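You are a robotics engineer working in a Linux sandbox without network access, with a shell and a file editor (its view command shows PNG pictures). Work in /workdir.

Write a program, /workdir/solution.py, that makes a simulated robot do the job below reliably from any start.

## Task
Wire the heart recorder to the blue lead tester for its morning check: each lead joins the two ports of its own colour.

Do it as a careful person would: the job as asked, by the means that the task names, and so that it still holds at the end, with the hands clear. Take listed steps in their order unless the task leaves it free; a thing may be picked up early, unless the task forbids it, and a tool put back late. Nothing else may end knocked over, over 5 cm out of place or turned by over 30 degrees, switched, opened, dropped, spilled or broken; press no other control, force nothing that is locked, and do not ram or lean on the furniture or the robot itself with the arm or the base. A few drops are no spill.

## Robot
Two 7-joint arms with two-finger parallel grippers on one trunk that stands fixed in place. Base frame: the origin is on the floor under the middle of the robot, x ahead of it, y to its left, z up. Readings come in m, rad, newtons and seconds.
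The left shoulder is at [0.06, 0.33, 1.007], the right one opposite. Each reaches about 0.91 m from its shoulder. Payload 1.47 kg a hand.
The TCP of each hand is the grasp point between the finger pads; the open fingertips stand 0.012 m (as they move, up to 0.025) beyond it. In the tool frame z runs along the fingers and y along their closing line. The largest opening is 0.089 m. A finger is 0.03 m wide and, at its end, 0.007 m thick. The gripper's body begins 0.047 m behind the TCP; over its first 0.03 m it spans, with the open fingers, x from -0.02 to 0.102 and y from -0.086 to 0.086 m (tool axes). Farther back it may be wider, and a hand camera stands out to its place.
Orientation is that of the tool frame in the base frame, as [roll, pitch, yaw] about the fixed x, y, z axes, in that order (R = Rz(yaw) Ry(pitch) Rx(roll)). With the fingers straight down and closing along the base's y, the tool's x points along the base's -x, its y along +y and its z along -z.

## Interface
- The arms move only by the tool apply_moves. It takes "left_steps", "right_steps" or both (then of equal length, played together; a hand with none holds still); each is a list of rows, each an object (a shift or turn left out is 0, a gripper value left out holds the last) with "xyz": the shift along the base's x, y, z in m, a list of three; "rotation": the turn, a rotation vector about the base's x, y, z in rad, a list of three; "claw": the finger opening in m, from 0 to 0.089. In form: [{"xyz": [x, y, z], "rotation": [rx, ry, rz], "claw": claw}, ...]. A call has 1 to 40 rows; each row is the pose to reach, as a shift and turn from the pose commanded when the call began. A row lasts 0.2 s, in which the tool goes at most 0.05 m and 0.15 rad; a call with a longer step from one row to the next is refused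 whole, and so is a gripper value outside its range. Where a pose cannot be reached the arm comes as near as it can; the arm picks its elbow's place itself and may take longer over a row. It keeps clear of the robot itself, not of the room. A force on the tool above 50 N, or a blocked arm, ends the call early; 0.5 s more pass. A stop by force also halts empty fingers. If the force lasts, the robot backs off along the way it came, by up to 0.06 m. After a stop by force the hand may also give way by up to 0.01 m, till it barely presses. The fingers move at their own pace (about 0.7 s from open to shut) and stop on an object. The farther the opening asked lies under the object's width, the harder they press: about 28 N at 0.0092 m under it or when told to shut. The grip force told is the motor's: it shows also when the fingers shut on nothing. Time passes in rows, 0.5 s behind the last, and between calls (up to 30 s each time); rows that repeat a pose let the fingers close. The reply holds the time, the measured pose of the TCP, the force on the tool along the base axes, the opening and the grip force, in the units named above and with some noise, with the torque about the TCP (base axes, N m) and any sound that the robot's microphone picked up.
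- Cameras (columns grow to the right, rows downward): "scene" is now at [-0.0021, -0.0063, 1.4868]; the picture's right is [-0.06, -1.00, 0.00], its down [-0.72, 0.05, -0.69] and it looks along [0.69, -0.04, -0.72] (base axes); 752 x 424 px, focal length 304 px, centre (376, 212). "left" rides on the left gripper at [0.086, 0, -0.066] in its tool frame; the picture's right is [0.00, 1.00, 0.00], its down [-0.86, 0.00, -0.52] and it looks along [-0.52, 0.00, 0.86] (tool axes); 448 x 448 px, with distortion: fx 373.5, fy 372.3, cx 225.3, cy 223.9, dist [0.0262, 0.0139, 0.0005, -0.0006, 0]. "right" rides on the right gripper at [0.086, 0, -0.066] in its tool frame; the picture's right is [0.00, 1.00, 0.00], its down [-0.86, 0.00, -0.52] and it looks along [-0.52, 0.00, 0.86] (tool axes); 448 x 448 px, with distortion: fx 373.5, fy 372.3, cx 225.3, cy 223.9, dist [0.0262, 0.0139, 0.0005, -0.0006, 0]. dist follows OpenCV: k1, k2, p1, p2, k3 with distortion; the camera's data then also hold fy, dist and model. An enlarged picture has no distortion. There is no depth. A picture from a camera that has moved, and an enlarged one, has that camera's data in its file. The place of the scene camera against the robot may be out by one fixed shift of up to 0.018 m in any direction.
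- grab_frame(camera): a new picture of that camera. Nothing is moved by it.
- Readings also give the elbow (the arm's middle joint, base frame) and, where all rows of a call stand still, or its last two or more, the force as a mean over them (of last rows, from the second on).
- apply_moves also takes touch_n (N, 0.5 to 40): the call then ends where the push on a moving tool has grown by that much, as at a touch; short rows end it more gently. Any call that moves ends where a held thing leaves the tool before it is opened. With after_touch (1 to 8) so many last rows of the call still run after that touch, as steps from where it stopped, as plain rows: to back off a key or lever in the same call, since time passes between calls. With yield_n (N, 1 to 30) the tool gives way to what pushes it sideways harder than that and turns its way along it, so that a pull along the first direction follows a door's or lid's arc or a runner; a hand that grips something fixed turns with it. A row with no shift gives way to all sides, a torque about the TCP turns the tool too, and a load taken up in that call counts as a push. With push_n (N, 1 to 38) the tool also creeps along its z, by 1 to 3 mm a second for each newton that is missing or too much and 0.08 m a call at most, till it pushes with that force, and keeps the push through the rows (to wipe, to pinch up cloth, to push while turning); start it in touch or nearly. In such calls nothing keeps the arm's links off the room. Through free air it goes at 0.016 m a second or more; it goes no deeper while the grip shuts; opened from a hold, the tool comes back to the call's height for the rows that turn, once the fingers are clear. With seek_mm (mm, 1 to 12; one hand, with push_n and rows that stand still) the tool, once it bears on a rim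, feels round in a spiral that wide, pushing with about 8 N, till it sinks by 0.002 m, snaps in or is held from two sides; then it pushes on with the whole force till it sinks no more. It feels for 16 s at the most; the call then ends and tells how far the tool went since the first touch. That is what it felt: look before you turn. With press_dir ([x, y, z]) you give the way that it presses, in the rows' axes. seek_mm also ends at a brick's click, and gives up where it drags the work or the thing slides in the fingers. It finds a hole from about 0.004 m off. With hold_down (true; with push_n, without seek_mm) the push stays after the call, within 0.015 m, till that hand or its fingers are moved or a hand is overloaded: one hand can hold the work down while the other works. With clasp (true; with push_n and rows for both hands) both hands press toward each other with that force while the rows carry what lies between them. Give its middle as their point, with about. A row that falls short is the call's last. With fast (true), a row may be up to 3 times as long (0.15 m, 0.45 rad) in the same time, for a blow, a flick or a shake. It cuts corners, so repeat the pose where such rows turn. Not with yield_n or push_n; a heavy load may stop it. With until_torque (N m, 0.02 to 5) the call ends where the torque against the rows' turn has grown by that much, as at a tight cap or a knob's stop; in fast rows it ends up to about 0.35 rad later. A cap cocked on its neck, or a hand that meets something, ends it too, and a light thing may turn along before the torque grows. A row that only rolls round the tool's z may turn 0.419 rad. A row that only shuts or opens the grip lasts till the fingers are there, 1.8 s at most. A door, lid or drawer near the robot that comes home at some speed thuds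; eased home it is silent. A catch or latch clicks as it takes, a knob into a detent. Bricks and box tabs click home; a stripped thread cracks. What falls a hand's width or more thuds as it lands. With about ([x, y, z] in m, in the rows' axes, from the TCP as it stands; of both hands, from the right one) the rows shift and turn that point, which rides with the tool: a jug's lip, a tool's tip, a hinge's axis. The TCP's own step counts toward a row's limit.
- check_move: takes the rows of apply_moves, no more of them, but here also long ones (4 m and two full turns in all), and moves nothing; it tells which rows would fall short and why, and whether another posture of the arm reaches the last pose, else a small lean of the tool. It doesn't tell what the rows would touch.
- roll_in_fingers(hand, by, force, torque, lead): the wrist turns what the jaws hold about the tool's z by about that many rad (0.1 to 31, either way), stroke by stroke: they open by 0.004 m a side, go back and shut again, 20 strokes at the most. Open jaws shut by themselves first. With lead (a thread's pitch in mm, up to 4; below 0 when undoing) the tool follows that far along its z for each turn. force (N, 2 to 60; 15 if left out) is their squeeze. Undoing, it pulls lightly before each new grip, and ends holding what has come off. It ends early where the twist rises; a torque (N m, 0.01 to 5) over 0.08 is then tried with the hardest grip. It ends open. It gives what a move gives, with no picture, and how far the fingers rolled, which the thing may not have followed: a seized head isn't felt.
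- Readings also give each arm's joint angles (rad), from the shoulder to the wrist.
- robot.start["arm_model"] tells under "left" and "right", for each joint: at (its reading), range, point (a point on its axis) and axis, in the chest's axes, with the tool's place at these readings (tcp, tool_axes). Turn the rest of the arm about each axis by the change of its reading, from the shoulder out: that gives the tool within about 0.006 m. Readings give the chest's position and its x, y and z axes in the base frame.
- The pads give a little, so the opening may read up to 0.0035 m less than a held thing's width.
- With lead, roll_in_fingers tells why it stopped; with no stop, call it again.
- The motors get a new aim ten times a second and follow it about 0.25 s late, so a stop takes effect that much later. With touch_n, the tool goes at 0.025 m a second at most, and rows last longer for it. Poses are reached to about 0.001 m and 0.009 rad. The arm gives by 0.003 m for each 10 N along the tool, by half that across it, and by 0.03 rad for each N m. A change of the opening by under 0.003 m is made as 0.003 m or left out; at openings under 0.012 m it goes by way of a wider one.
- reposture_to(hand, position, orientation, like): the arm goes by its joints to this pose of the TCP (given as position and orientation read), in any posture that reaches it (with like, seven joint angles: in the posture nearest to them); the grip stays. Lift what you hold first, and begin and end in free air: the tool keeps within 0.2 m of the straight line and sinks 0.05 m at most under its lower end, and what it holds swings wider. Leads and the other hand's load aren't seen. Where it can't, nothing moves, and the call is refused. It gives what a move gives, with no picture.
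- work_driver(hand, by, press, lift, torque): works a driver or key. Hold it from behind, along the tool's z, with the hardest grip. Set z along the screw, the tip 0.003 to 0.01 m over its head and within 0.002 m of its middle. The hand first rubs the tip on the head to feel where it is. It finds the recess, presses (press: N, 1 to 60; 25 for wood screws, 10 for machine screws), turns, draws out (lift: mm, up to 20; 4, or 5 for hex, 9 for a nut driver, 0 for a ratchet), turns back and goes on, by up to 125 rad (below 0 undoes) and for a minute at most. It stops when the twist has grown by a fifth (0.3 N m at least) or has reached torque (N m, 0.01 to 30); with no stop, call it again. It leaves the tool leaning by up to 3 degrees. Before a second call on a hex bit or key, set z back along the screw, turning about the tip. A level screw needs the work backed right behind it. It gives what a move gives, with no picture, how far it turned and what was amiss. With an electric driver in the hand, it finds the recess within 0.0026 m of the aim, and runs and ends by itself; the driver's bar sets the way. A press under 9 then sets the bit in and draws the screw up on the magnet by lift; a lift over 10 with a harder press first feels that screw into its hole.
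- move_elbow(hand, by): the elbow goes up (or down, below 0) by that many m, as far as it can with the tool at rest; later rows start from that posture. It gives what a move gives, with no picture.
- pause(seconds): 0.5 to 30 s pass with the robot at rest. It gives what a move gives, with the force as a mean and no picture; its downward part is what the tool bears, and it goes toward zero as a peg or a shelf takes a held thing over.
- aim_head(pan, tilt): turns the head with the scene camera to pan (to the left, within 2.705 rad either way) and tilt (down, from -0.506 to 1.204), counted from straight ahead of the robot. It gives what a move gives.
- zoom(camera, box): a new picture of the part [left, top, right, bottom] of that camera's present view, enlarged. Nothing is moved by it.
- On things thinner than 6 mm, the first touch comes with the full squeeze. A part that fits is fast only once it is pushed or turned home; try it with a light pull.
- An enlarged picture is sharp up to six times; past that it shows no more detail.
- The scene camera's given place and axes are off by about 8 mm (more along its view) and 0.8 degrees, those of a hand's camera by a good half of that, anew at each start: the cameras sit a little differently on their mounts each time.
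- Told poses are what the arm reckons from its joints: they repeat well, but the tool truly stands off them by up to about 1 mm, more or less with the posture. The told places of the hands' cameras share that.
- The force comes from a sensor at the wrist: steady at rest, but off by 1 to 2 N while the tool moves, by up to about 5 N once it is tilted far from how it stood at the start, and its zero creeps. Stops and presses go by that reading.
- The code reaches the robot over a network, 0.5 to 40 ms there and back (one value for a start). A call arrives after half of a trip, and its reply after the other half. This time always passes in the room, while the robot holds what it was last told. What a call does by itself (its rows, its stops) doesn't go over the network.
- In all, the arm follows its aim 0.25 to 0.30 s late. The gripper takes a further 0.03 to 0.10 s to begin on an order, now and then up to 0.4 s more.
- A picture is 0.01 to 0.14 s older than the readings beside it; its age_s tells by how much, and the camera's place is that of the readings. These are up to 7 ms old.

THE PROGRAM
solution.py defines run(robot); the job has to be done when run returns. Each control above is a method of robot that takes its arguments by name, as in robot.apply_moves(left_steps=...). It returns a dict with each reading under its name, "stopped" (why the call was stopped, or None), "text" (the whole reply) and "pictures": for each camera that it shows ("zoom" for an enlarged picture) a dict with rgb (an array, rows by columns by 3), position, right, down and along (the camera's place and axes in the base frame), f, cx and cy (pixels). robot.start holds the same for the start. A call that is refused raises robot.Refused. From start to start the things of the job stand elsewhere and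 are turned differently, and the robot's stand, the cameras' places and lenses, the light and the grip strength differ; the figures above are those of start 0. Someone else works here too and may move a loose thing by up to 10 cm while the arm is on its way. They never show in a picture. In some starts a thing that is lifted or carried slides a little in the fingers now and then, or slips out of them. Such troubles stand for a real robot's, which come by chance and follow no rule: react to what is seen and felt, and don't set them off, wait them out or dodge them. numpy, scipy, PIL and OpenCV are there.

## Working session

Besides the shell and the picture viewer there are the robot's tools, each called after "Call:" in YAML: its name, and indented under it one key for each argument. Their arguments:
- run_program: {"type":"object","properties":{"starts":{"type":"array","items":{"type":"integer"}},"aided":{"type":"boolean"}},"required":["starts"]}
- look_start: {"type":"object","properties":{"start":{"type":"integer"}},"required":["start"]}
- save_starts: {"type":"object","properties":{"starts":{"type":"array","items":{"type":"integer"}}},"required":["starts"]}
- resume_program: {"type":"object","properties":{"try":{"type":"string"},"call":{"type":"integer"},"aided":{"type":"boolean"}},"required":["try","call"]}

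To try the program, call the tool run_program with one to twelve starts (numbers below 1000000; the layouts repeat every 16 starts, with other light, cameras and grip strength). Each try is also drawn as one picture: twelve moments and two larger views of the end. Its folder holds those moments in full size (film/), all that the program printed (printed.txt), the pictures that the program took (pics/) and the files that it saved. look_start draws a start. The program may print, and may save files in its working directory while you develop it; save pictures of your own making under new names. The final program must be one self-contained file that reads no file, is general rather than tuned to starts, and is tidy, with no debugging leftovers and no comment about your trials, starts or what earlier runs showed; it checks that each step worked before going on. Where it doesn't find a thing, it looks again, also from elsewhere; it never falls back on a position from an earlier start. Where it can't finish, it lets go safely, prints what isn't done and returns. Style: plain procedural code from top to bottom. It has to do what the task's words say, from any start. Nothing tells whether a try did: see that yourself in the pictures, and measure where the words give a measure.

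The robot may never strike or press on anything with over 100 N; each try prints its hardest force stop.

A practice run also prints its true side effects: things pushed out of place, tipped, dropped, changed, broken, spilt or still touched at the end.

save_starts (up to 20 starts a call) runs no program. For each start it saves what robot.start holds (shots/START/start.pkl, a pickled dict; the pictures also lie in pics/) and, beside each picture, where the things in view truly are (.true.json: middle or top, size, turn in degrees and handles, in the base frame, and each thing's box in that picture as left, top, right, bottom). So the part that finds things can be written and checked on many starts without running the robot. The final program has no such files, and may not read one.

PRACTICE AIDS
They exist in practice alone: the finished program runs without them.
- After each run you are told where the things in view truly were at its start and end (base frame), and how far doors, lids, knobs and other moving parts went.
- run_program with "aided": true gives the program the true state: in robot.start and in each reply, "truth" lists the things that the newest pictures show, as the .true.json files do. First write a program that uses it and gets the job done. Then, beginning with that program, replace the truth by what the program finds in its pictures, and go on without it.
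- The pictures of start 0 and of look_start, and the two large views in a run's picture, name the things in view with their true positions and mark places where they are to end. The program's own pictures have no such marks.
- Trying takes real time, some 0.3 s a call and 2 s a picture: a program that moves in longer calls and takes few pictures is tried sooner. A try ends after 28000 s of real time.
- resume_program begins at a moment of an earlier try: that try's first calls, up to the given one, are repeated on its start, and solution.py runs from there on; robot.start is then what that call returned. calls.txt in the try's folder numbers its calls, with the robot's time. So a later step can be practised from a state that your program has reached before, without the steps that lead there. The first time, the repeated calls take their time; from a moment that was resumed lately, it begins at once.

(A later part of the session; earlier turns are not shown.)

Call:
run_program:
  starts: [63,73,84,60,51,54]

```text
start 63: the program ran to its end; ended at 1056 s after 568 calls; force stops 0; side effects: none; picture: runs/038_start63/film.png
truly, at the start (base frame, m): green lead middle [0.565, -0.233, 0.742]; green plug middle [0.551, -0.038, 0.746], turned 13.0 degrees; green plug middle [0.601, -0.427, 0.746], turned 13.0 degrees; white lead middle [0.592, -0.045, 0.744]; white plug middle [0.601, 0.15, 0.746], turned -2.0 degrees; white plug middle [0.574, -0.238, 0.746], turned 173.0 degrees; red lead middle [0.599, -0.101, 0.743]; red plug middle [0.569, 0.088, 0.746], turned 9.0 degrees; red plug middle [0.616, -0.293, 0.746], turned 15.0 degrees; black lead middle [0.657, -0.067, 0.742]; black plug middle [0.648, 0.129, 0.746], turned 8.0 degrees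; black plug middle [0.666, -0.263, 0.746], turned 9.0 degrees; round tape measure middle [0.6, 0.23, 0.749], turned -90.0 degrees; rounds card middle [0.645, 0.329, 0.797], turned -180.0 degrees; lead tester middle [0.781, -0.201, 0.782], turned -89.0 degrees
truly, at the end (base frame, m): green lead middle [0.621, -0.143, 0.772]; green plug middle [0.682, 0.007, 0.782], turned -90.0 degrees; green plug middle [0.709, -0.272, 0.782], turned 99.0 degrees; white lead middle [0.616, -0.058, 0.77]; white plug middle [0.686, 0.091, 0.782], turned -87.0 degrees; white plug middle [0.703, -0.188, 0.782], turned -89.0 degrees; red lead middle [0.601, -0.134, 0.762]; red plug middle [0.68, -0.035, 0.782], turned -91.0 degrees; red plug middle [0.706, -0.23, 0.782], turned 168.0 degrees; black lead middle [0.601, -0.047, 0.761]; black plug middle [0.684, 0.049, 0.782], turned -86.0 degrees; black plug middle [0.7, -0.146, 0.782], turned -92.0 degrees; lead tester middle [0.786, -0.203, 0.783], turned -86.0 degrees; small ward tablet middle [0.645, 0.405, 0.802], turned -180.0 degrees
Done: each lead joins the two ports of its colour.

start 73: the program ran to its end; ended at 1128 s after 592 calls; force stops 0; side effects: none; picture: runs/038_start73/film.png
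truly, at the start (base frame, m): green lead middle [0.606, -0.367, 0.742]; green plug middle [0.588, -0.172, 0.746], turned 11.0 degrees; green plug middle [0.624, -0.563, 0.746], turned 11.0 degrees; white lead middle [0.628, -0.238, 0.742]; white plug middle [0.626, -0.043, 0.746], turned 6.0 degrees; white plug middle [0.63, -0.435, 0.746], turned 6.0 degrees; red lead middle [0.707, -0.374, 0.755]; red plug middle [0.686, -0.189, 0.746], turned -161.0 degrees; red plug middle [0.689, -0.564, 0.746], turned -9.0 degrees; black lead middle [0.699, -0.292, 0.742]; black plug middle [0.701, -0.097, 0.746], turned 5.0 degrees; black plug middle [0.699, -0.487, 0.746], turned 7.0 degrees; round tape measure middle [0.65, 0.03, 0.749], turned -90.0 degrees; rounds card middle [0.695, 0.129, 0.797], turned -180.0 degrees; small ward tablet middle [0.695, 0.205, 0.802], turned -180.0 degrees; desk file holder middle [0.695, 0.17, 0.76], turned -90.0 degrees
truly, at the end (base frame, m): green lead middle [0.648, -0.347, 0.764]; green plug middle [0.735, -0.21, 0.782], turned -80.0 degrees; white lead middle [0.649, -0.265, 0.759]; white plug middle [0.73, -0.127, 0.782], turned -84.0 degrees; red lead middle [0.635, -0.352, 0.764]; red plug middle [0.737, -0.252, 0.782], turned 94.0 degrees; black lead middle [0.633, -0.26, 0.76]; black plug middle [0.732, -0.168, 0.782], turned -85.0 degrees; round tape measure middle [0.65, 0.03, 0.749], turned -90.0 degrees; thick memo pad middle [0.745, 0.023, 0.748], turned -87.0 degrees; rounds card middle [0.695, 0.129, 0.797], turned -180.0 degrees; heart recorder middle [0.865, -0.182, 0.783], turned -87.0 degrees; desk file holder middle [0.695, 0.17, 0.76], turned -90.0 degrees; small ward tablet middle [0.695, 0.205, 0.802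], turned -180.0 degrees; lead tester middle [0.801, -0.419, 0.783], turned -90.0 degrees
truly, parts that move: orange clipboard pen flap turns from 0 (shut) to 91 (open) degrees: 90 at the start, 90 to 90 on the way, 90 at the end
Done: each lead joins the two ports of its colour.

start 84: the program ran to its end; ended at 2288 s after 1303 calls; force stops 0; side effects: none; picture: runs/038_start84/film.png
truly, at the start (base frame, m): green lead middle [0.561, -0.173, 0.742]; green plug middle [0.55, 0.023, 0.746], turned 9.0 degrees; green plug middle [0.572, -0.369, 0.746], turned 10.0 degrees; white lead middle [0.565, 0.006, 0.742]; white plug middle [0.534, 0.2, 0.746], turned 12.0 degrees; white plug middle [0.582, -0.189, 0.746], turned 13.0 degrees; red lead middle [0.656, -0.163, 0.743]; red plug middle [0.629, 0.031, 0.746], turned 12.0 degrees; red plug middle [0.663, -0.357, 0.746], turned 14.0 degrees; black lead middle [0.619, -0.027, 0.743]; black plug middle [0.59, 0.159, 0.746], turned 16.0 degrees; black plug middle [0.634, -0.216, 0.746], turned -5.0 degrees; round tape measure middle [0.6, 0.23, 0.749], turned -90.0 degrees; rounds card middle [0.645, 0.328, 0.797], turned 180.0 degrees; thick memo pad middle [0.695, 0.223, 0.748], turned -87.0 degrees; small ward tablet middle [0.645, 0.405, 0.802], turned 180.0 degrees
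truly, at the end (base frame, m): green lead middle [0.608, -0.13, 0.76]; green plug middle [0.67, -0.015, 0.782], turned -87.0 degrees; green plug middle [0.72, -0.256, 0.782], turned -128.0 degrees; white lead middle [0.672, -0.069, 0.774]; white plug middle [0.669, 0.068, 0.782], turned -84.0 degrees; white plug middle [0.755, -0.18, 0.782], turned -117.0 degrees; red lead middle [0.664, -0.116, 0.763]; red plug middle [0.67, -0.057, 0.782], turned -88.0 degrees; red plug middle [0.722, -0.209, 0.746], turned 148.0 degrees; black lead middle [0.644, -0.079, 0.771]; black plug middle [0.67, 0.026, 0.782], turned 84.0 degrees; lead tester middle [0.821, -0.234, 0.783], turned -115.0 degrees; heart recorder middle [0.802, 0.007, 0.783], turned -90.0 degrees; thick memo pad middle [0.695, 0.223, 0.748], turned -87.0 degrees; round tape measure middle [0.6, 0.23, 0.749], turned -90.0 degrees; small ward tablet middle [0.645, 0.405, 0.802], turned 180.0 degrees
Not done: the red lead isn't in the tester; the black lead isn't in the tester.

start 60: the program ran to its end; ended at 2902 s after 1693 calls; force stops 0; side effects: none; picture: runs/038_start60/film.png
truly, at the start (base frame, m): green lead middle [0.571, -0.2, 0.744]; green plug middle [0.542, -0.013, 0.749], turned -34.0 degrees; green plug middle [0.59, -0.392, 0.746], turned 45.0 degrees; white lead middle [0.553, -0.09, 0.743]; white plug middle [0.552, 0.105, 0.746], turned 21.0 degrees; white plug middle [0.563, -0.286, 0.746], turned 7.0 degrees; red lead middle [0.625, -0.074, 0.742]; red plug middle [0.624, 0.122, 0.746], turned 6.0 degrees; red plug middle [0.626, -0.27, 0.746], turned 6.0 degrees; black lead middle [0.658, -0.078, 0.742]; black plug middle [0.658, 0.118, 0.746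], turned 5.0 degrees; black plug middle [0.658, -0.274, 0.746], turned 6.0 degrees; round tape measure middle [0.6, 0.23, 0.749], turned -90.0 degrees; rounds card middle [0.645, 0.328, 0.797], turned 180.0 degrees; thick memo pad middle [0.695, 0.223, 0.748], turned -87.0 degrees; small ward tablet middle [0.645, 0.405, 0.802], turned 180.0 degrees
truly, at the end (base frame, m): green lead middle [0.607, -0.114, 0.769]; green plug middle [0.68, 0.006, 0.782], turned 81.0 degrees; green plug middle [0.706, -0.245, 0.782], turned -105.0 degrees; white lead middle [0.617, -0.042, 0.759]; white plug middle [0.681, 0.09, 0.782], turned -88.0 degrees; white plug middle [0.723, -0.163, 0.782], turned -104.0 degrees; red lead middle [0.614, -0.095, 0.761]; red plug middle [0.679, -0.036, 0.782], turned 85.0 degrees; red plug middle [0.715, -0.204, 0.782], turned -104.0 degrees; black lead middle [0.614, -0.034, 0.766]; black plug middle [0.681, 0.048, 0.782], turned 89.0 degrees; black plug middle [0.732, -0.122, 0.782], turned 79.0 degrees; lead tester middle [0.799, -0.2, 0.783], turned -102.0 degrees; small ward tablet middle [0.645, 0.405, 0.802], turned 180.0 degrees
Not done: the black lead isn't in the tester.

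start 51: the program ran to its end; ended at 1139 s after 600 calls; force stops 0; side effects: none; picture: runs/038_start51/film.png
truly, at the start (base frame, m): green lead middle [0.551, -0.2, 0.742]; green plug middle [0.544, -0.004, 0.746], turned 8.0 degrees; green plug middle [0.557, -0.396, 0.746], turned 8.0 degrees; white lead middle [0.582, -0.093, 0.742]; white plug middle [0.578, 0.103, 0.746], turned 7.0 degrees; white plug middle [0.585, -0.289, 0.746], turned 7.0 degrees; red lead middle [0.628, -0.075, 0.742]; red plug middle [0.626, 0.121, 0.746], turned 6.0 degrees; red plug middle [0.63, -0.271, 0.746], turned 7.0 degrees; black lead middle [0.658, -0.078, 0.742]; black plug middle [0.658, 0.118, 0.746], turned 5.0 degrees; black plug middle [0.658, -0.274, 0.746], turned 6.0 degrees; round tape measure middle [0.6, 0.23, 0.749], turned -90.0 degrees
truly, at the end (base frame, m): green lead middle [0.615, -0.138, 0.768]; green plug middle [0.678, 0.004, 0.782], turned -92.0 degrees; green plug middle [0.696, -0.26, 0.782], turned 87.0 degrees; white lead middle [0.613, -0.048, 0.763]; white plug middle [0.683, 0.088, 0.782], turned -96.0 degrees; white plug middle [0.703, -0.176, 0.782], turned 89.0 degrees; red lead middle [0.611, -0.096, 0.761]; red plug middle [0.676, -0.038, 0.782], turned -86.0 degrees; red plug middle [0.7, -0.218, 0.782], turned 91.0 degrees; black lead middle [0.6, -0.061, 0.76]; black plug middle [0.681, 0.046, 0.782], turned -83.0 degrees; black plug middle [0.707, -0.134, 0.782], turned 87.0 degrees; lead tester middle [0.783, -0.204, 0.783], turned -95.0 degrees; small ward tablet middle [0.645, 0.405, 0.802], turned 180.0 degrees
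Done: each lead joins the two ports of its colour.

start 54: the program ran to its end; ended at 1232 s after 658 calls; force stops 0; side effects: none; picture: runs/038_start54/film.png
truly, at the start (base frame, m): green lead middle [0.534, -0.154, 0.742]; green plug middle [0.541, 0.042, 0.746], turned 4.0 degrees; green plug middle [0.527, -0.35, 0.746], turned 4.0 degrees; white lead middle [0.591, -0.043, 0.742]; white plug middle [0.61, 0.152, 0.746], turned 0.0 degrees; white plug middle [0.583, -0.239, 0.746], turned 2.0 degrees; red lead middle [0.612, -0.121, 0.742]; red plug middle [0.616, 0.077, 0.746], turned 0.0 degrees; red plug middle [0.581, -0.314, 0.746], turned -2.0 degrees; black lead middle [0.659, -0.07, 0.742]; black plug middle [0.664, 0.126, 0.746], turned 4.0 degrees; black plug middle [0.654, -0.266, 0.746], turned 5.0 degrees; round tape measure middle [0.6, 0.23, 0.749], turned -90.0 degrees; lead tester middle [0.753, -0.186, 0.782], turned -90.0 degrees; rounds card middle [0.645, 0.328, 0.797], turned 180.0 degrees
truly, at the end (base frame, m): green lead middle [0.603, -0.124, 0.761]; green plug middle [0.686, 0.008, 0.782], turned -89.0 degrees; green plug middle [0.674, -0.252, 0.782], turned 95.0 degrees; white lead middle [0.596, -0.047, 0.765]; white plug middle [0.687, 0.092, 0.782], turned -86.0 degrees; white plug middle [0.672, -0.168, 0.782], turned 93.0 degrees; red lead middle [0.597, -0.109, 0.758]; red plug middle [0.687, -0.034, 0.782], turned -90.0 degrees; red plug middle [0.673, -0.21, 0.782], turned 93.0 degrees; black lead middle [0.59, -0.039, 0.762]; black plug middle [0.687, 0.05, 0.782], turned -89.0 degrees; black plug middle [0.671, -0.126, 0.782], turned 92.0 degrees; lead tester middle [0.755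, -0.187, 0.783], turned -89.0 degrees; small ward tablet middle [0.645, 0.405, 0.802], turned 180.0 degrees
Done: each lead joins the two ports of its colour.
```

```bash
cd /workdir; ls runs/038_start84; python3 dev/sum.py 038_start84 | cut -c1-260 | head -120
```

```text
calls.txt
film
film.png
job.pkl
log.txt
pics
printed.txt
solution.py
== 038_start84
     !! high hop 2 True [0.6295, -0.0062, 0.8712]
     !! high hop 3 True [0.628, 0.0068, 0.8716]
     !! high hop 3 True [0.6267, 0.0199, 0.8728]
     !! high hop 4 True [0.6254, 0.0331, 0.8739]
   red   0.629,0.029  #40 s.71 h101 tw-156 c0/23 z1.0 loose g12.6 LAY (0.542,-0.031 h-89) z2.0
     !! high hop 2 True [0.5369, -0.064, 0.8712]
     !! detour #95 [0.5813, -0.0574, 0.8249] [0.5813, 0.0226, 0.8249]
     !! big tuck #96 2 [0.5813, 0.0226, 0.8249] [0.06, 0.83, 0.94, 1.84, 1.37, -0.67, -1.57] [0.8, 0.52, -0.19, 2.16, 0.08, -0.22, 0.09]
   red   0.537,-0.029  #79 s.81 h111 tw0 c0/0 z0.4 firm g12.6 p1 f-0.5 >6.3 R >4.3 * ~7.6 ~8.4 OK
     !! high hop 2 True [0.5623, -0.0212, 0.9108]
   black 0.590,0.158  #140 s.77 h98 tw0 c0/1 z0.6 firm g12.6 p1 f-0.8 >5.7 R >3.5 ~5.9 * ~9.0 ~9.4 OK
     !! high hop 2 True [0.5506, -0.0136, 0.8712]
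   green 0.551,0.021  #203 s.71 h93 tw8 c3/4 z4.8 loose g12.6 LAY (0.584,0.051 h65) z5.5
     !! high hop 2 True [0.5718, 0.0307, 0.8712]
   green 0.589,0.061  #235 s.81 h60 tw0 c0/0 z0.4 firm g11.8 p1 f-1.5 >5.2 R >3.2 ~4.9 ~6.3 * ~8.1 ~9.0 OK
     !! high hop 2 True [0.5253, 0.0068, 0.9108]
   white 0.535,0.200  #296 s.70 h98 tw0 c0/0 z0.6 firm g12.6 p1 f-1.5 >5.1 R >2.8 ~4.3 ~5.8 ~7.4 * ~9.0 ~9.3 OK
   white 0.580,-0.185  #363 s.69 h-78 tw0 c1/1 z0.3 firm g12.6 p1 f0.5 >8.6 R >4.0 ~5.8 ~7.5 ~10.1 * ~12.0 ~13.1 OK
     survey 6
     !! high hop 3 True [0.6528, -0.1675, 0.8739]
   red   0.699,-0.292  #442 s.33 h-127 tw124 CABLE(0.657,-0.168) c0/61 z3.0 None g0.0
     survey 6
     !! high hop 3 True [0.687, -0.3043, 0.8723]
   red   0.696,-0.296  #487 s.67 h-122 tw-16 c0/12 z1.0 loose g12.6 LAY (0.627,-0.285 h-114) z10.7
     !! high hop 4 True [0.6602, -0.1228, 0.8706]
   black 0.721,-0.230  #516 s.39 h-93 tw94 CABLE-LOW(0.674,-0.123) c0/54 z0.2 loose g2.2 LAY (0.570,-0.063 h0) z2.7
   black 0.645,-0.133  #552 s.44 h-82 tw-8 c9/18 z6.9 None g0.0
   black 0.652,-0.139  #579 s.44 h-87 tw0 c10/33 z7.8 None g0.0
     !! high hop 4 True [0.62, -0.1145, 0.8776]
     !! high hop 3 True [0.635, -0.1186, 0.8758]
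     !! HAUL stopped [0.6055, -0.1283, 0.8252] 1.5872 F0 [-0.6, -1.0, -0.4] | STOP ho-0.013 dj0.09 F[2.3, -1.3, -1.5]
   black 0.650,-0.141  #606 s.45 h-89 tw174 CABLE(0.650,-0.118) c7/36 z2.9 loose g3.3 LAY (0.606,-0.128 h90) NOCARRY z1.1
   black 0.639,-0.165  #647 s.55 h-105 tw0 c0/8 z0.6 loose g12.6 LAY (0.603,-0.187 h-89) z10.7
   black 0.606,-0.188  #676 s.69 h-113 tw24 c0/3 z0.8 firm g12.6 p1 f1.2 >7.6 R >5.5 ~7.2 ~9.9 ~11.9 * ~13.4 ~13.8 OK
   red   0.724,-0.206  #741 s.77
   red   0.724,-0.205  #753 s.77
   red   0.724,-0.206  #765 s.81
   red   0.724,-0.205  #777 s.77
   green 0.568,-0.311  #789 s.73 h-82 tw0 c0/0 z0.3 firm g12.6 p1 f0.5 >7.7 R * >8.4 ~10.1 OK
   red   0.725,-0.206  #848 s.73
   red   0.725,-0.206  #860 s.74
   red   0.724,-0.207  #872 s.65
   red   0.725,-0.206  #884 s.77
   red   0.725,-0.206  #896 s.77
   red   0.725,-0.206  #908 s.77
     !! NOT IN PORT tester black
     survey 6
   red   0.725,-0.206  #936 s.81
     survey 6
   red   0.724,-0.206  #964 s.77
     survey 6
   red   0.725,-0.206  #992 s.70
     survey 6
   red   0.724,-0.207  #1020 s.76
     survey 6
   red   0.724,-0.206  #1048 s.73
     survey 6
   red   0.724,-0.206  #1076 s.72
     survey 6
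   red   0.724,-0.206  #1104 s.71
     survey 6
   red   0.725,-0.206  #1132 s.74
     survey 6
   red   0.724,-0.206  #1160 s.71
     survey 6
   red   0.725,-0.206  #1188 s.75
     survey 6
   red   0.724,-0.206  #1216 s.76
     survey 6
   red   0.724,-0.206  #1244 s.74
     survey 6
   red   0.724,-0.206  #1272 s.73
     survey 6
   red   0.725,-0.206  #1300 s.80
     END t=2287.8 calls=1303 real=3650 cpu=367
```

View /workdir/runs/038_start84/film.png

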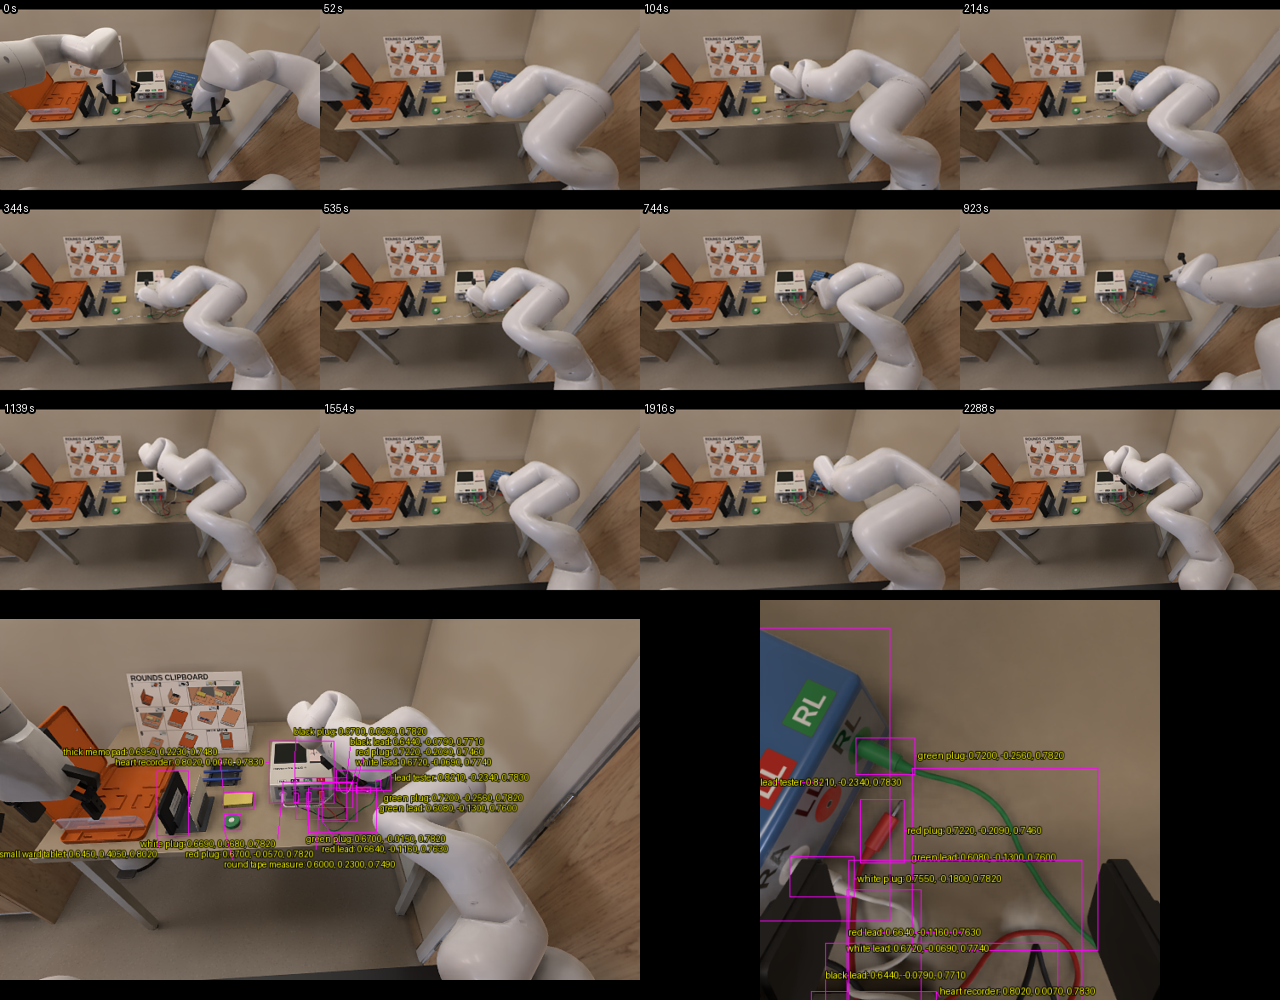

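```bash
cd /workdir; cat dev/pv.py; grep -n "^ *pic\|see_to_plug\|next_plug" runs/038_start84/log.txt | awk -F: '{print $2$3$4$5$6}' | tr -s ' ' | tr '\n' ';' | cut -c1-5000
```

```text
import sys,glob,numpy as np,cv2
from PIL import Image
def picmap(run):
    d='/workdir/runs/'+run
    calls=[int(l.split()[0]) for l in open(d+'/calls.txt') if 'grab_frame' in l or 'zoom' in l]
    fs=sorted((f for f in glob.glob(d+'/pics/*.png') if not f.split('/')[-1].startswith('000_')),key=lambda f:int(f.split('/')[-1].split('_')[0]))
    return dict(zip(calls[-len(fs):],fs))
if __name__=='__main__':
    # pv.py run cols scale calls...
    m=picmap(sys.argv[1]); cols=int(sys.argv[2]); sc=float(sys.argv[3]); ims=[]
    for n in map(int,sys.argv[4:]):
        k=min(m,key=lambda c:abs(c-n)); im=np.array(Image.open(m[k]).convert('RGB'))[:340]
        im=cv2.resize(im,None,fx=sc,fy=sc,interpolation=cv2.INTER_CUBIC if sc>1 else cv2.INTER_AREA); cv2.putText(im,str(k),(4,16),0,0.6,(255,255,0),2); ims.append(im)
    H=max(i.shape[0] for i in ims); W=max(i.shape[1] for i in ims); out=np.zeros(((len(ims)+cols-1)//cols*H,cols*W,3),np.uint8)
    for k,im in enumerate(ims): out[k//cols*H:k//cols*H+im.shape[0],k%cols*W:k%cols*W+im.shape[1]]=im
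    Image.fromarray(out).save('/workdir/dev/a.png')
 pic 5; pic 7; pic 9; pic 13; pic 15; pic 18; pic 20; pic 23; pic 35; pic 37; pic 40;= next_plug [{colourred, middle[0.6295, 0.0288, 0.7462], heading1.7863, score0.6561, radius;> see_to_plug #40 t=69.2; pic 44;< see_to_plug None; pic 75; pic 77; pic 79;= next_plug [{colourred, middle[0.5369, -0.029, 0.7462], heading1.9536, score0.6647, radius;> see_to_plug #79 t=153.0; pic 83; pic 101; pic 104;< see_to_plug None; pic 135; pic 137; pic 140;= next_plug [{colourblack, middle[0.5904, 0.1577, 0.7462], heading1.7103, score0.7597, radius;> see_to_plug #140 t=264.9; pic 145; pic 163; pic 166;< see_to_plug None; pic 199; pic 201; pic 203;= next_plug [{colourgreen, middle[0.5506, 0.0214, 0.7462], heading1.6369, score0.5835, radius;> see_to_plug #203 t=379.4; pic 207;< see_to_plug None; pic 231; pic 233; pic 235;= next_plug [{colourgreen, middle[0.5892, 0.061, 0.7462], heading1.0494, score0.7827, radius;> see_to_plug #235 t=440.1; pic 239; pic 255; pic 258;< see_to_plug None; pic 292; pic 294; pic 296;= next_plug [{colourwhite, middle[0.5346, 0.1996, 0.7462], heading1.6839, score0.2363, radius;> see_to_plug #296 t=560.5; pic 301; pic 303; pic 321; pic 324;< see_to_plug None; pic 359; pic 361; pic 363;= next_plug [{colourwhite, middle[0.5801, -0.1855, 0.7462], heading-1.3966, score0.6045, radius;> see_to_plug #363 t=695.7; pic 366; pic 379; pic 384;< see_to_plug None; pic 421; pic 423; pic 426; pic 429; pic 431; pic 434; pic 438; pic 440; pic 442;= next_plug [{colourred, middle[0.6987, -0.2921, 0.7462], heading-2.2283, score0.3478, radius;> see_to_plug #442 t=845.9; pic 445; pic 447; pic 449;< see_to_plug None; pic 466; pic 468; pic 471; pic 474; pic 476; pic 479; pic 483; pic 485; pic 487;= next_plug [{colourred, middle[0.6956, -0.2957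, 0.7462], heading-2.1287, score0.5893, radius;> see_to_plug #487 t=922.6; pic 490;< see_to_plug None; pic 512; pic 514; pic 516;= next_plug [{colourblack, middle[0.7209, -0.2295, 0.7462], heading-1.6551, score0.2010, radius;> see_to_plug #516 t=991.4; pic 520; pic 522;< see_to_plug None; pic 547; pic 549; pic 552;= next_plug [{colourblack, middle[0.6454, -0.1333, 0.7462], heading-1.4478, score0.3195, radius;> see_to_plug #552 t=1061.9; pic 555; pic 557; pic 559;< see_to_plug None; pic 574; pic 576; pic 579;= next_plug [{colourblack, middle[0.652, -0.1391, 0.7462], heading-1.5430, score0.2928, radius;> see_to_plug #579 t=1107.1; pic 582; pic 584; pic 586;< see_to_plug None; pic 601; pic 603; pic 606;= next_plug [{colourblack, middle[0.6502, -0.1412, 0.7462], heading-1.6175, score0.3543, radius;> see_to_plug #606 t=1151.0; pic 609; pic 611;< see_to_plug None; pic 642; pic 644; pic 647;= next_plug [{colourblack, middle[0.6388, -0.1649, 0.7462], heading-1.8522, score0.5798, radius;> see_to_plug #647 t=1230.8; pic 650;< see_to_plug None; pic 671; pic 673; pic 676;= next_plug [{colourblack, middle[0.6056, -0.1876, 0.7462], heading-1.9915, score0.6988, radius;> see_to_plug #676 t=1282.0; pic 679; pic 694; pic 699;< see_to_plug None; pic 736; pic 738; pic 741;= next_plug [{colourred, middle[0.724, -0.2056, 0.7462], heading-2.1036, score0.6303, radius;> see_to_plug #741 t=1411.9; pic 744;< see_to_plug None; pic 748; pic 750; pic 753;= next_plug [{colourred, middle[0.7238, -0.2055, 0.7462], heading-2.0998, score0.5032, radius;> see_to_plug #753 t=1429.0; pic 756;< see_to_plug None; pic 760; pic 762; pic 765;= next_plug [{colourred, middle[0.724, -0.206, 0.7462], heading-2.1073, score0.5651, radius;> see_to_plug #765 t=1446.5; pic 768;< see_to_plug None; pic 772; pic 774; pic 777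;= next_plug [{colourred, middle[0.724, -0.2055, 0.7462], heading-2.1023, score0.5519, radius;> see_to_plug #777 t=1464.0; pic 780;< see_to_plug None; pic 784; pic 786; pic 789;= next_plug [{colourgreen, middle[0.5676, -0.311, 0.7462], heading-1.4386, score0.6881, radius;> see_to_plug #789 t=1481.4; pic 792; pic 807; pic 810;< see_to_plug None; pic 844; pic 846; pic 848;= next_plug [{colourred, middle[0.7245, -0.2059, 0.7462], heading-2.0990, score0.4200, radius;> see_to_plug #848 t=1571.8; pic 851;< see_to_plug None; pic 855; pic 857; pic 860;= next_plug [{colourred, middle[0.7247, -0.2059, 0.7462], heading-2.0940, score0.3765, radius;> see_to_plug #860 t=1588.0; pic 863;< see_to_plug None; pic 867; pic 869; pic 872;= next_plug [{colourred, middle[0.7243, -0.2068, 0.7462], heading-2.1031, score0.4790, radius;> see_to_plug #872 t=1604.1; pic 875;< see_to_plug None; pic 879; pic 881; pic 884;= next_plug [{colourred, middle[0.7245, -0.2064, 0.7462], heading-2.1026, score0.4785, radius;> see_to_plug #884 t=1620.3; pic 887;< see_to_plug None; pic 891; pic 893; pic 896;= next_plug [{colourred, middle[0.7245, -0.2062, 0.7462], heading-2.1027, score0.4615, radius;> see_to_plug #896 t=1636.6; pic 899;< see_to_plug None; pic 903; pic 905; pic 908;= next_plug [{colourred, middle[0.7247, -0.2064, 0.7462], heading-2.1003, score0.4136, radius;> see_to_plug #908 t=1654.4; pic 911;< see_to_plug None; pic 915; pic 917; pic 920; pic 923; p
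```

```bash
cd /workdir; python3 dev/sum.py 038_start60 | cut -c1-330 | head -120
```

```text
== 038_start60
     !! high hop 4 True [0.5715, -0.0211, 0.8861]
     !! high hop 3 True [0.6486, 0.104, 0.8706]
   black 0.658,0.116  #44 s.67 h90 tw-40 c3/17 z4.4 None g0.0
     !! high hop 3 True [0.6495, 0.0843, 0.8738]
   black 0.660,0.117  #69 s.75 h73 tw-29 CABLE(0.653,0.087) c0/19 z1.1 loose g2.4 LAY (0.542,0.138 h38) z-0.4
     !! high hop 2 True [0.5428, -0.0476, 0.8711]
   green 0.543,-0.013  #103 s.79 h108 tw0 c4/4 z3.6 loose g12.4 LAY (0.597,0.054 h88) z2.2
   red   0.622,0.120  #134 s.75 h82 tw0 c0/0 z0.5 firm g12.4 p1 f-1.8 >5.0 R >1.5 ~4.4 * ~6.9 ~7.3 OK
     !! high hop 2 True [0.5908, 0.0324, 0.8711]
   green 0.596,0.067  #194 s.79 h82 tw0 c0/0 z0.3 firm g12.4 p1 f-1.3 >5.7 R >4.7 * ~7.8 ~8.8 OK
     !! high hop 2 True [0.5555, 0.0668, 0.8711]
   white 0.556,0.102  #254 s.57 h88 tw0 c0/0 z0.5 firm g12.4 p1 f0.3 >6.9 R * >7.3 ~8.6 OK
     !! high hop 2 True [0.5424, -0.0093, 0.9106]
   black 0.565,0.168  #316 s.72 h83 tw0 c0/0 z0.5 firm g12.4 p1 f-1.3 >5.3 R >2.9 ~4.6 ~6.6 * ~9.1 ~9.3 OK
   black 0.645,-0.204  #378 s.72 h-49 tw0 c0/0 z0.2 firm g12.4 p1 f-0.8 >5.8 R >3.7 ~5.7 * ~8.4 ~9.3 OK
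   red   0.629,-0.273  #435 s.75 h-90 tw0 c0/0 z0.4 firm g12.4 p1 f0.5 >6.7 R >4.3 ~7.0 * ~9.4 ~9.8 OK
   green 0.583,-0.314  #495 s.87 h-84 tw0 c0/0 z0.3 firm g12.4 p1 f0.0 >7.8 R >5.9 ~9.0 ~11.6 ~13.9 R >11.1 ~12.2 ~12.9 ~14.0 ~15.7 ~16.3 ~17.4 ~18.3 R >25.8 ~30.7 NOSNAP R OUTTrue FAIL LAY (0.606,-0.302 h-92) NOCARRY
     !! TRACK moved [0.7362, -0.1923, 0.7821] {score:0.8673, middle:[0.7375, -0.202, 0.7821], heading:-0.0563, name:tester}
     survey 6
   white 0.563,-0.244  #628 s.78 h-106 tw0 c0/0 z0.5 firm g12.4 p1 f0.3 >7.8 R >3.2 ~5.8 * ~8.5 ~8.5 OK
     survey 6
   green 0.717,-0.270  #704 s.29 h-3 tw0 c0/2 z0.5 loose g6.8 LAY (0.655,-0.304 h-43) NOCARRY
     survey 6
   green 0.718,-0.256  #750 nolook
     survey 6
   green 0.718,-0.256  #782 nolook  CABLE(0.680,-0.256) c0/19 None g10.8
     survey 6
   green 0.718,-0.257  #820 s.26 h-2 tw0 c0/16 z0.3 firm g11.6 NOCARRY NOFACE FAIL LAY (0.655,-0.304 h-43) NOCARRY
     survey 6
   green 0.716,-0.273  #868 nolook
     survey 6
     !! high hop 3 True [0.6738, -0.274, 0.8738]
   green 0.717,-0.272  #900 nolook  CABLE(0.678,-0.276) c0/19 None g10.8
     survey 6
     !! high hop 3 True [0.6637, -0.25, 0.8738]
   green 0.718,-0.271  #939 s.28 h-5 tw-31 CABLE(0.667,-0.253) c0/19 z-0.2 loose g2.4 LAY (0.626,-0.266 h-43) NOCARRY zNone
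     survey 6
   green 0.719,-0.256  #988 nolook
     survey 6
     !! high hop 3 True [0.648, -0.238, 0.8738]
   green 0.718,-0.256  #1020 nolook  CABLE(0.651,-0.241) c0/24 z-0.1 loose g2.4 LAY (0.598,-0.217 h-68) NOCARRY zNone
     survey 6
     !! high hop 3 True [0.6583, -0.2702, 0.8775]
   green 0.718,-0.253  #1069 s.31 h-6 tw-59 CABLE(0.640,-0.235) c0/23 z3.6 None g0.0
     !! high hop 3 True [0.6587, -0.2577, 0.8775]
   green 0.717,-0.256  #1099 s.32 h-4 tw-77 CABLE(0.642,-0.207) c1/29 z-0.1 loose g2.4 LAY (0.561,-0.163 h-80) NOCARRY z5.4
     survey 6
   green 0.718,-0.253  #1152 nolook
     survey 6
     !! high hop 3 True [0.6503, -0.2357, 0.8706]
     !! detour #1203 [0.616, -0.2461, 0.8251] None
     !! HAUL stopped [0.616, -0.2461, 0.8251] -0.7571 F0 [-0.1, -0.8, 0.1]
   green 0.717,-0.267  #1184 s.40 h-6 tw-10 CABLE-LOW(0.664,-0.240) c1/26 z0.1 loose g2.4 LAY (0.616,-0.246 h-43) NOCARRY z6.7
     !! high hop 3 True [0.6485, -0.2431, 0.8774]
     !! high hop 3 True [0.6209, -0.1736, 0.8738]
     !! HAUL stopped [0.5409, -0.1136, 0.8251] -1.2015 F0 [1.7, -3.4, -0.2] | STOP ho0.157 dj0.15 F[0.5, -1.2, 0.0]
   green 0.717,-0.256  #1218 s.33 h-5 tw-64 CABLE(0.623,-0.178) c0/34 z-0.2 loose g2.4 LAY (0.541,-0.114 h-68) NOCARRY z-0.5
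     !! TRACK moved [0.737, -0.2014, 0.7821] {score:0.7893, middle:[0.7279, -0.1781, 0.7821], heading:-0.2568, name:tester}
   green 0.700,-0.223  #1259 nolook
   green 0.699,-0.224  #1275 nolook  CABLE-LOW(0.654,-0.208) c0/24 z5.9 None g0.0
   green 0.698,-0.225  #1303 nolook
     survey 6
   green 0.696,-0.238  #1335 s.26 h-14 tw0 c0/2 z0.3 firm g11.6 NOCARRY NOFACE FAIL LAY (0.627,-0.262 h-54) NOCARRY z12.1
     !! NOT IN PORT tester black
     survey 6
     !! big tuck #1395 2 [0.6441, -0.2441, 0.8704] [1.49, 1.07, -1.31, 2.08, 0.97, 0.45, 0.35] [1.25, 0.61, -1.06, 2.15, -0.16, 0.24, 1.14]
   green 0.695,-0.238  #1383 s.53 h-14 tw0 c0/10 z0.2 loose g12.0 LAY (0.627,-0.262 h-54) z-0.2
     survey 6
   green 0.635,-0.275  #1429 s.73 h-41 tw0 c0/0 z0.5 firm g12.0 p1 f1.1 >8.4 R >2.1 ~5.1 ~6.9 ~10.6 ~13.0 R >10.9 ~11.9 * ~12.8 ~14.4 OK
     !! TRACK moved [0.728, -0.1782, 0.7821] {score:0.8233, middle:[0.7313, -0.1862, 0.7821], heading:-0.1934, name:tester}
     survey 6
   UNSEEN #1509
     survey 6
   UNSEEN #1532
     survey 6
   UNSEEN #1555
     survey 6
   UNSEEN #1578
     survey 6
   UNSEEN #1601
     survey 6
   UNSEEN #1624
     survey 6
   UNSEEN #1647
     survey 6
   UNSEEN #1670
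     survey 6
   UNSEEN #1693
     END t=2901.7 calls=1693 real=4639 cpu=397
```

```bash
cd /workdir; python3 dev/pv.py 038_start84 4 0.9 421 423 426 490 512 514 516 520 547 549 552 555 574 609 642 644 650 671 673 676 679 694 736 738 741 744
```

```text
(no output)
```

View /workdir/dev/a.png

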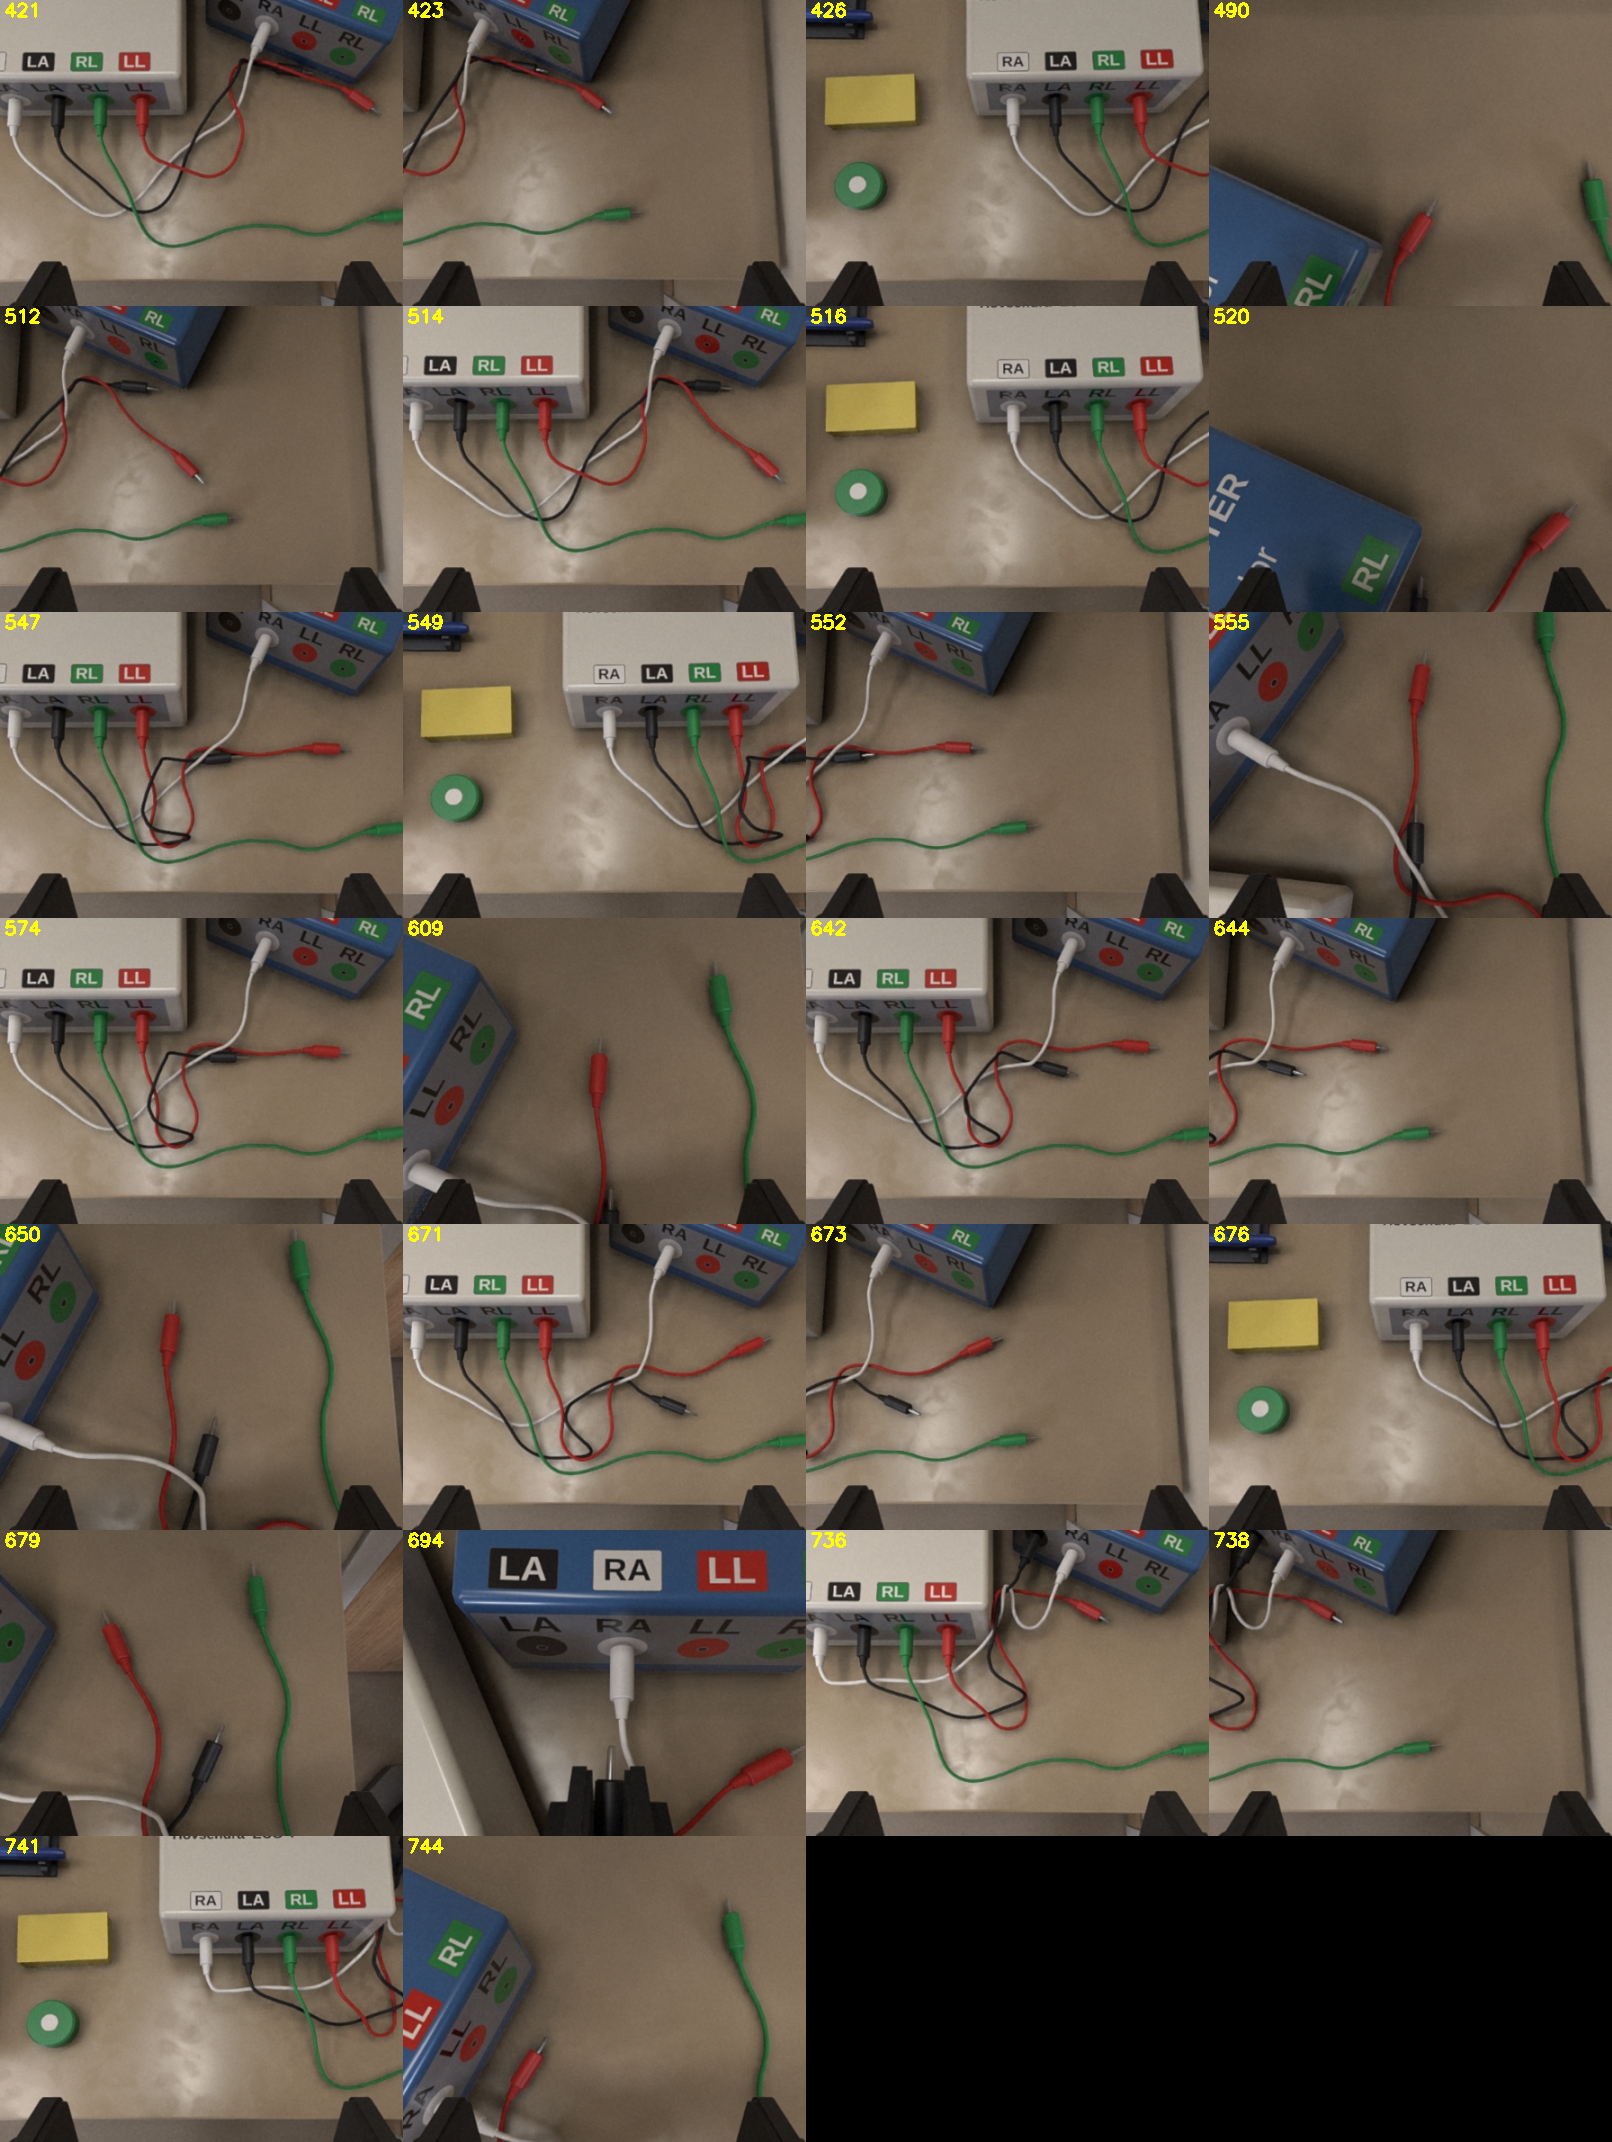

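```bash
cd /workdir; awk '/see_to_plug #495/,/see_to_plug #628/' runs/038_start60/log.txt | cut -c1-250 | head -120
```

```text
> see_to_plug #495 t=938.0
  > look_closely {colour:green, middle:[0.583, -0.3136, 0.7461], heading:-1.4776, score:0.7977, radius:0.0060} #495 t=938.0
    pic 498
  < look_closely {colour:green, middle:[0.584, -0.3135, 0.7461], heading:-1.4756, score:0.8700, radius:0.0060}
  > take_hold {position:[0.583, -0.3024, 0.7688], heading:-1.4756, lean:0.6981, opening:0.0190, pinch:[0.5834, -0.3069, 0.7401], radius:0.0060, backwards:False, clutter:0.0000, cost:0.0000} #498 t=943.9
    = touch_down 0.7404 d=0.0003
  < take_hold firm
    hang 0.0236 gap 0.0124
    joints [0.94, 0.75, -0.72, 1.93, -0.29, 0.79, 2.02]
  > plug_in #505 t=958.1
    > face_port #505 t=958.1
      > carry [0.6442, -0.2505, 0.8057] -0.0503 #505 t=958.1
        haul [0.6442, -0.2505, 0.8251] -0.0503 F0 [-0.5, -0.2, 0.4] |  ho0.097 dj0.24 F[-0.3, -0.2, 0.7] |  ho0.115 dj0.41 F[-0.5, 0.0, 0.8] |  ho0.046 dj0.45 F[-0.2, -0.1, 0.4]
      < carry True
      pic 514
      = refit_panel [red, green, white] {score:0.7021, middle:[0.7365, -0.1924, 0.7821], heading:-0.0479, name:tester}
      pic 517
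      = refit_panel [red, green] {score:0.7021, middle:[0.7362, -0.1923, 0.7821], heading:-0.0473, name:tester}
    < face_port True
    > find_hole #517 t=973.5
      press 3.5 lim 6.0 -> [0.0, -5.3, 0.5] 0.0:-3.8,-0.0,0.9
      press 4.0 lim 3.0 -> [3.3, -0.1, 0.7] 2.1:-1.0,0.0,-1.0 2.9:-3.2,0.1,-1.8 3.3:-4.5,-0.0,-1.3
    < find_hole 0.0000
    press 11.5 lim 6.0 -> [7.8, -0.2, 1.1] 4.2:-6.2,-0.1,-0.6 4.6:-8.4,-0.2,0.3 7.8:-6.0,0.7,-1.8
    > push_home #529 t=989.5
      regrip [-0.0058, 0, -0.0090] 0.0124 [0.1, 0.4, 0.2]
      press 11.5 lim 11.9 -> [5.9, -2.6, -7.5] 1.0:-4.3,-0.4,0.7 1.0:-7.4,-0.0,1.3 1.5:-10.2,-0.4,0.1 2.7:-9.7,0.0,-0.7 4.4:-9.0,-1.0,-1.3 5.9:-9.7,-0.5,-1.1 5.9:-11.2,-1.0,-0.3
      twist -> [9.0, -5.1, -7.8] [-6.5, -1.6, -1.9] 0.0124 False
      twist -> [11.6, -6.7, -8.0] [-9.1, -1.9, -0.8] 0.0124 False
      twist -> [13.9, -8.5, -8.3] [-9.7, -2.3, -0.5] 0.0124 False
      regrip [-0.0030, 0, 0] 0.0124 [-0.3, -2.1, -0.2]
      press 8.5 lim 21.9 -> [11.1, -9.2, -7.3] 11.0:-3.9,-1.1,-0.1 11.1:-7.5,-1.3,0.2 11.1:-9.4,-0.5,0.7
      twist -> [12.2, -9.3, -7.8] [-8.7, -0.1, -0.3] 0.0124 False
      twist -> [12.9, -9.9, -7.6] [-8.8, -0.7, 0.0] 0.0124 False
      twist -> [14.0, -10.7, -7.8] [-8.6, -0.4, -0.4] 0.0124 False
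      twist -> [15.7, -11.1, -7.5] [-9.1, -1.4, -0.2] 0.0124 False
      twist -> [16.3, -11.1, -7.9] [-9.5, -0.3, 0.6] 0.0124 False
      twist -> [17.4, -11.4, -7.8] [-9.4, -0.6, 1.0] 0.0124 False
      twist -> [18.3, -11.7, -7.6] [-8.7, -0.1, 0.1] 0.0124 False
      regrip [-0.0030, 0, 0] 0.0128 [-0.3, 2.0, 0.3]
      press 13.5 lim 27.1 -> [25.8, -17.4, -6.8] 16.1:-4.5,0.9,0.6 16.2:-8.1,0.7,0.9 16.2:-11.4,0.1,0.3 17.2:-11.1,0.1,-0.5 18.2:-10.9,-0.5,-0.7 20.5:-10.3,-0.9,-0.5 21.7:-11.5,-1.3,-1.0 23.4:-11.0,-1.2,-1.1 23.7:-10.7,-0.6,-1.4 25.8:-10.5,-0.3,-0.6
      twist -> [30.7, -21.2, -5.5] [-8.0, -2.4, -2.2] 0.0132 False
    < push_home False
    > draw_out #575 t=1125.0
      regrip [0, 0, 0] 0.0132 [0.9, -2.9, -0.4]
    < draw_out True
  < plug_in False
    aim [-0.1749, 0.6029] joints [0.39, 0.62, -0.26, 2.11, 0.11, -0.26, 0.16]
  > lay_down #599 t=1153.2
    > carry [0.6058, -0.3018, 0.7688] -1.6181 #599 t=1153.2
    < carry False
    > put_down #600 t=1154.6
      > let_go #602 t=1156.4
        rise F0 [0.3, -0.1, -0.1] |  ho0.005 dj0.06 F[-0.1, -0.9, 0.2]
      < let_go None
    < put_down None
  < lay_down None
< see_to_plug None
> survey #605 t=1163.8
  pic 608
  pic 610
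  pic 612
  = refit_panel [red, green, black, white, red, green, black, white] {score:0.8673, middle:[0.7375, -0.202, 0.7821], heading:-0.0563, name:tester}
  !! TRACK moved [0.7362, -0.1923, 0.7821] {score:0.8673, middle:[0.7375, -0.202, 0.7821], heading:-0.0563, name:tester}
< survey 3
= loose_plugs [{colour:white, middle:[0.5636, -0.246, 0.7461], heading:-1.8462, score:0.6305, radius:0.0060}]
> survey #612 t=1172.1
  pic 615
  pic 617
  pic 620
  pic 624
  pic 626
  pic 628
< survey 6
= loose_plugs [{colour:white, middle:[0.5632, -0.2443, 0.7461], heading:-1.8559, score:0.6652, radius:0.0060}, {colour:green, middle:[0.7181, -0.2709, 0.7461], heading:-0.0260, score:0.2327, radius:0.0060}]
= next_plug [{colour:white, middle:[0.5632, -0.2443, 0.7461], heading:-1.8559, score:0.6652, radius:0.0060}, False]
> see_to_plug #628 t=1191.6
```

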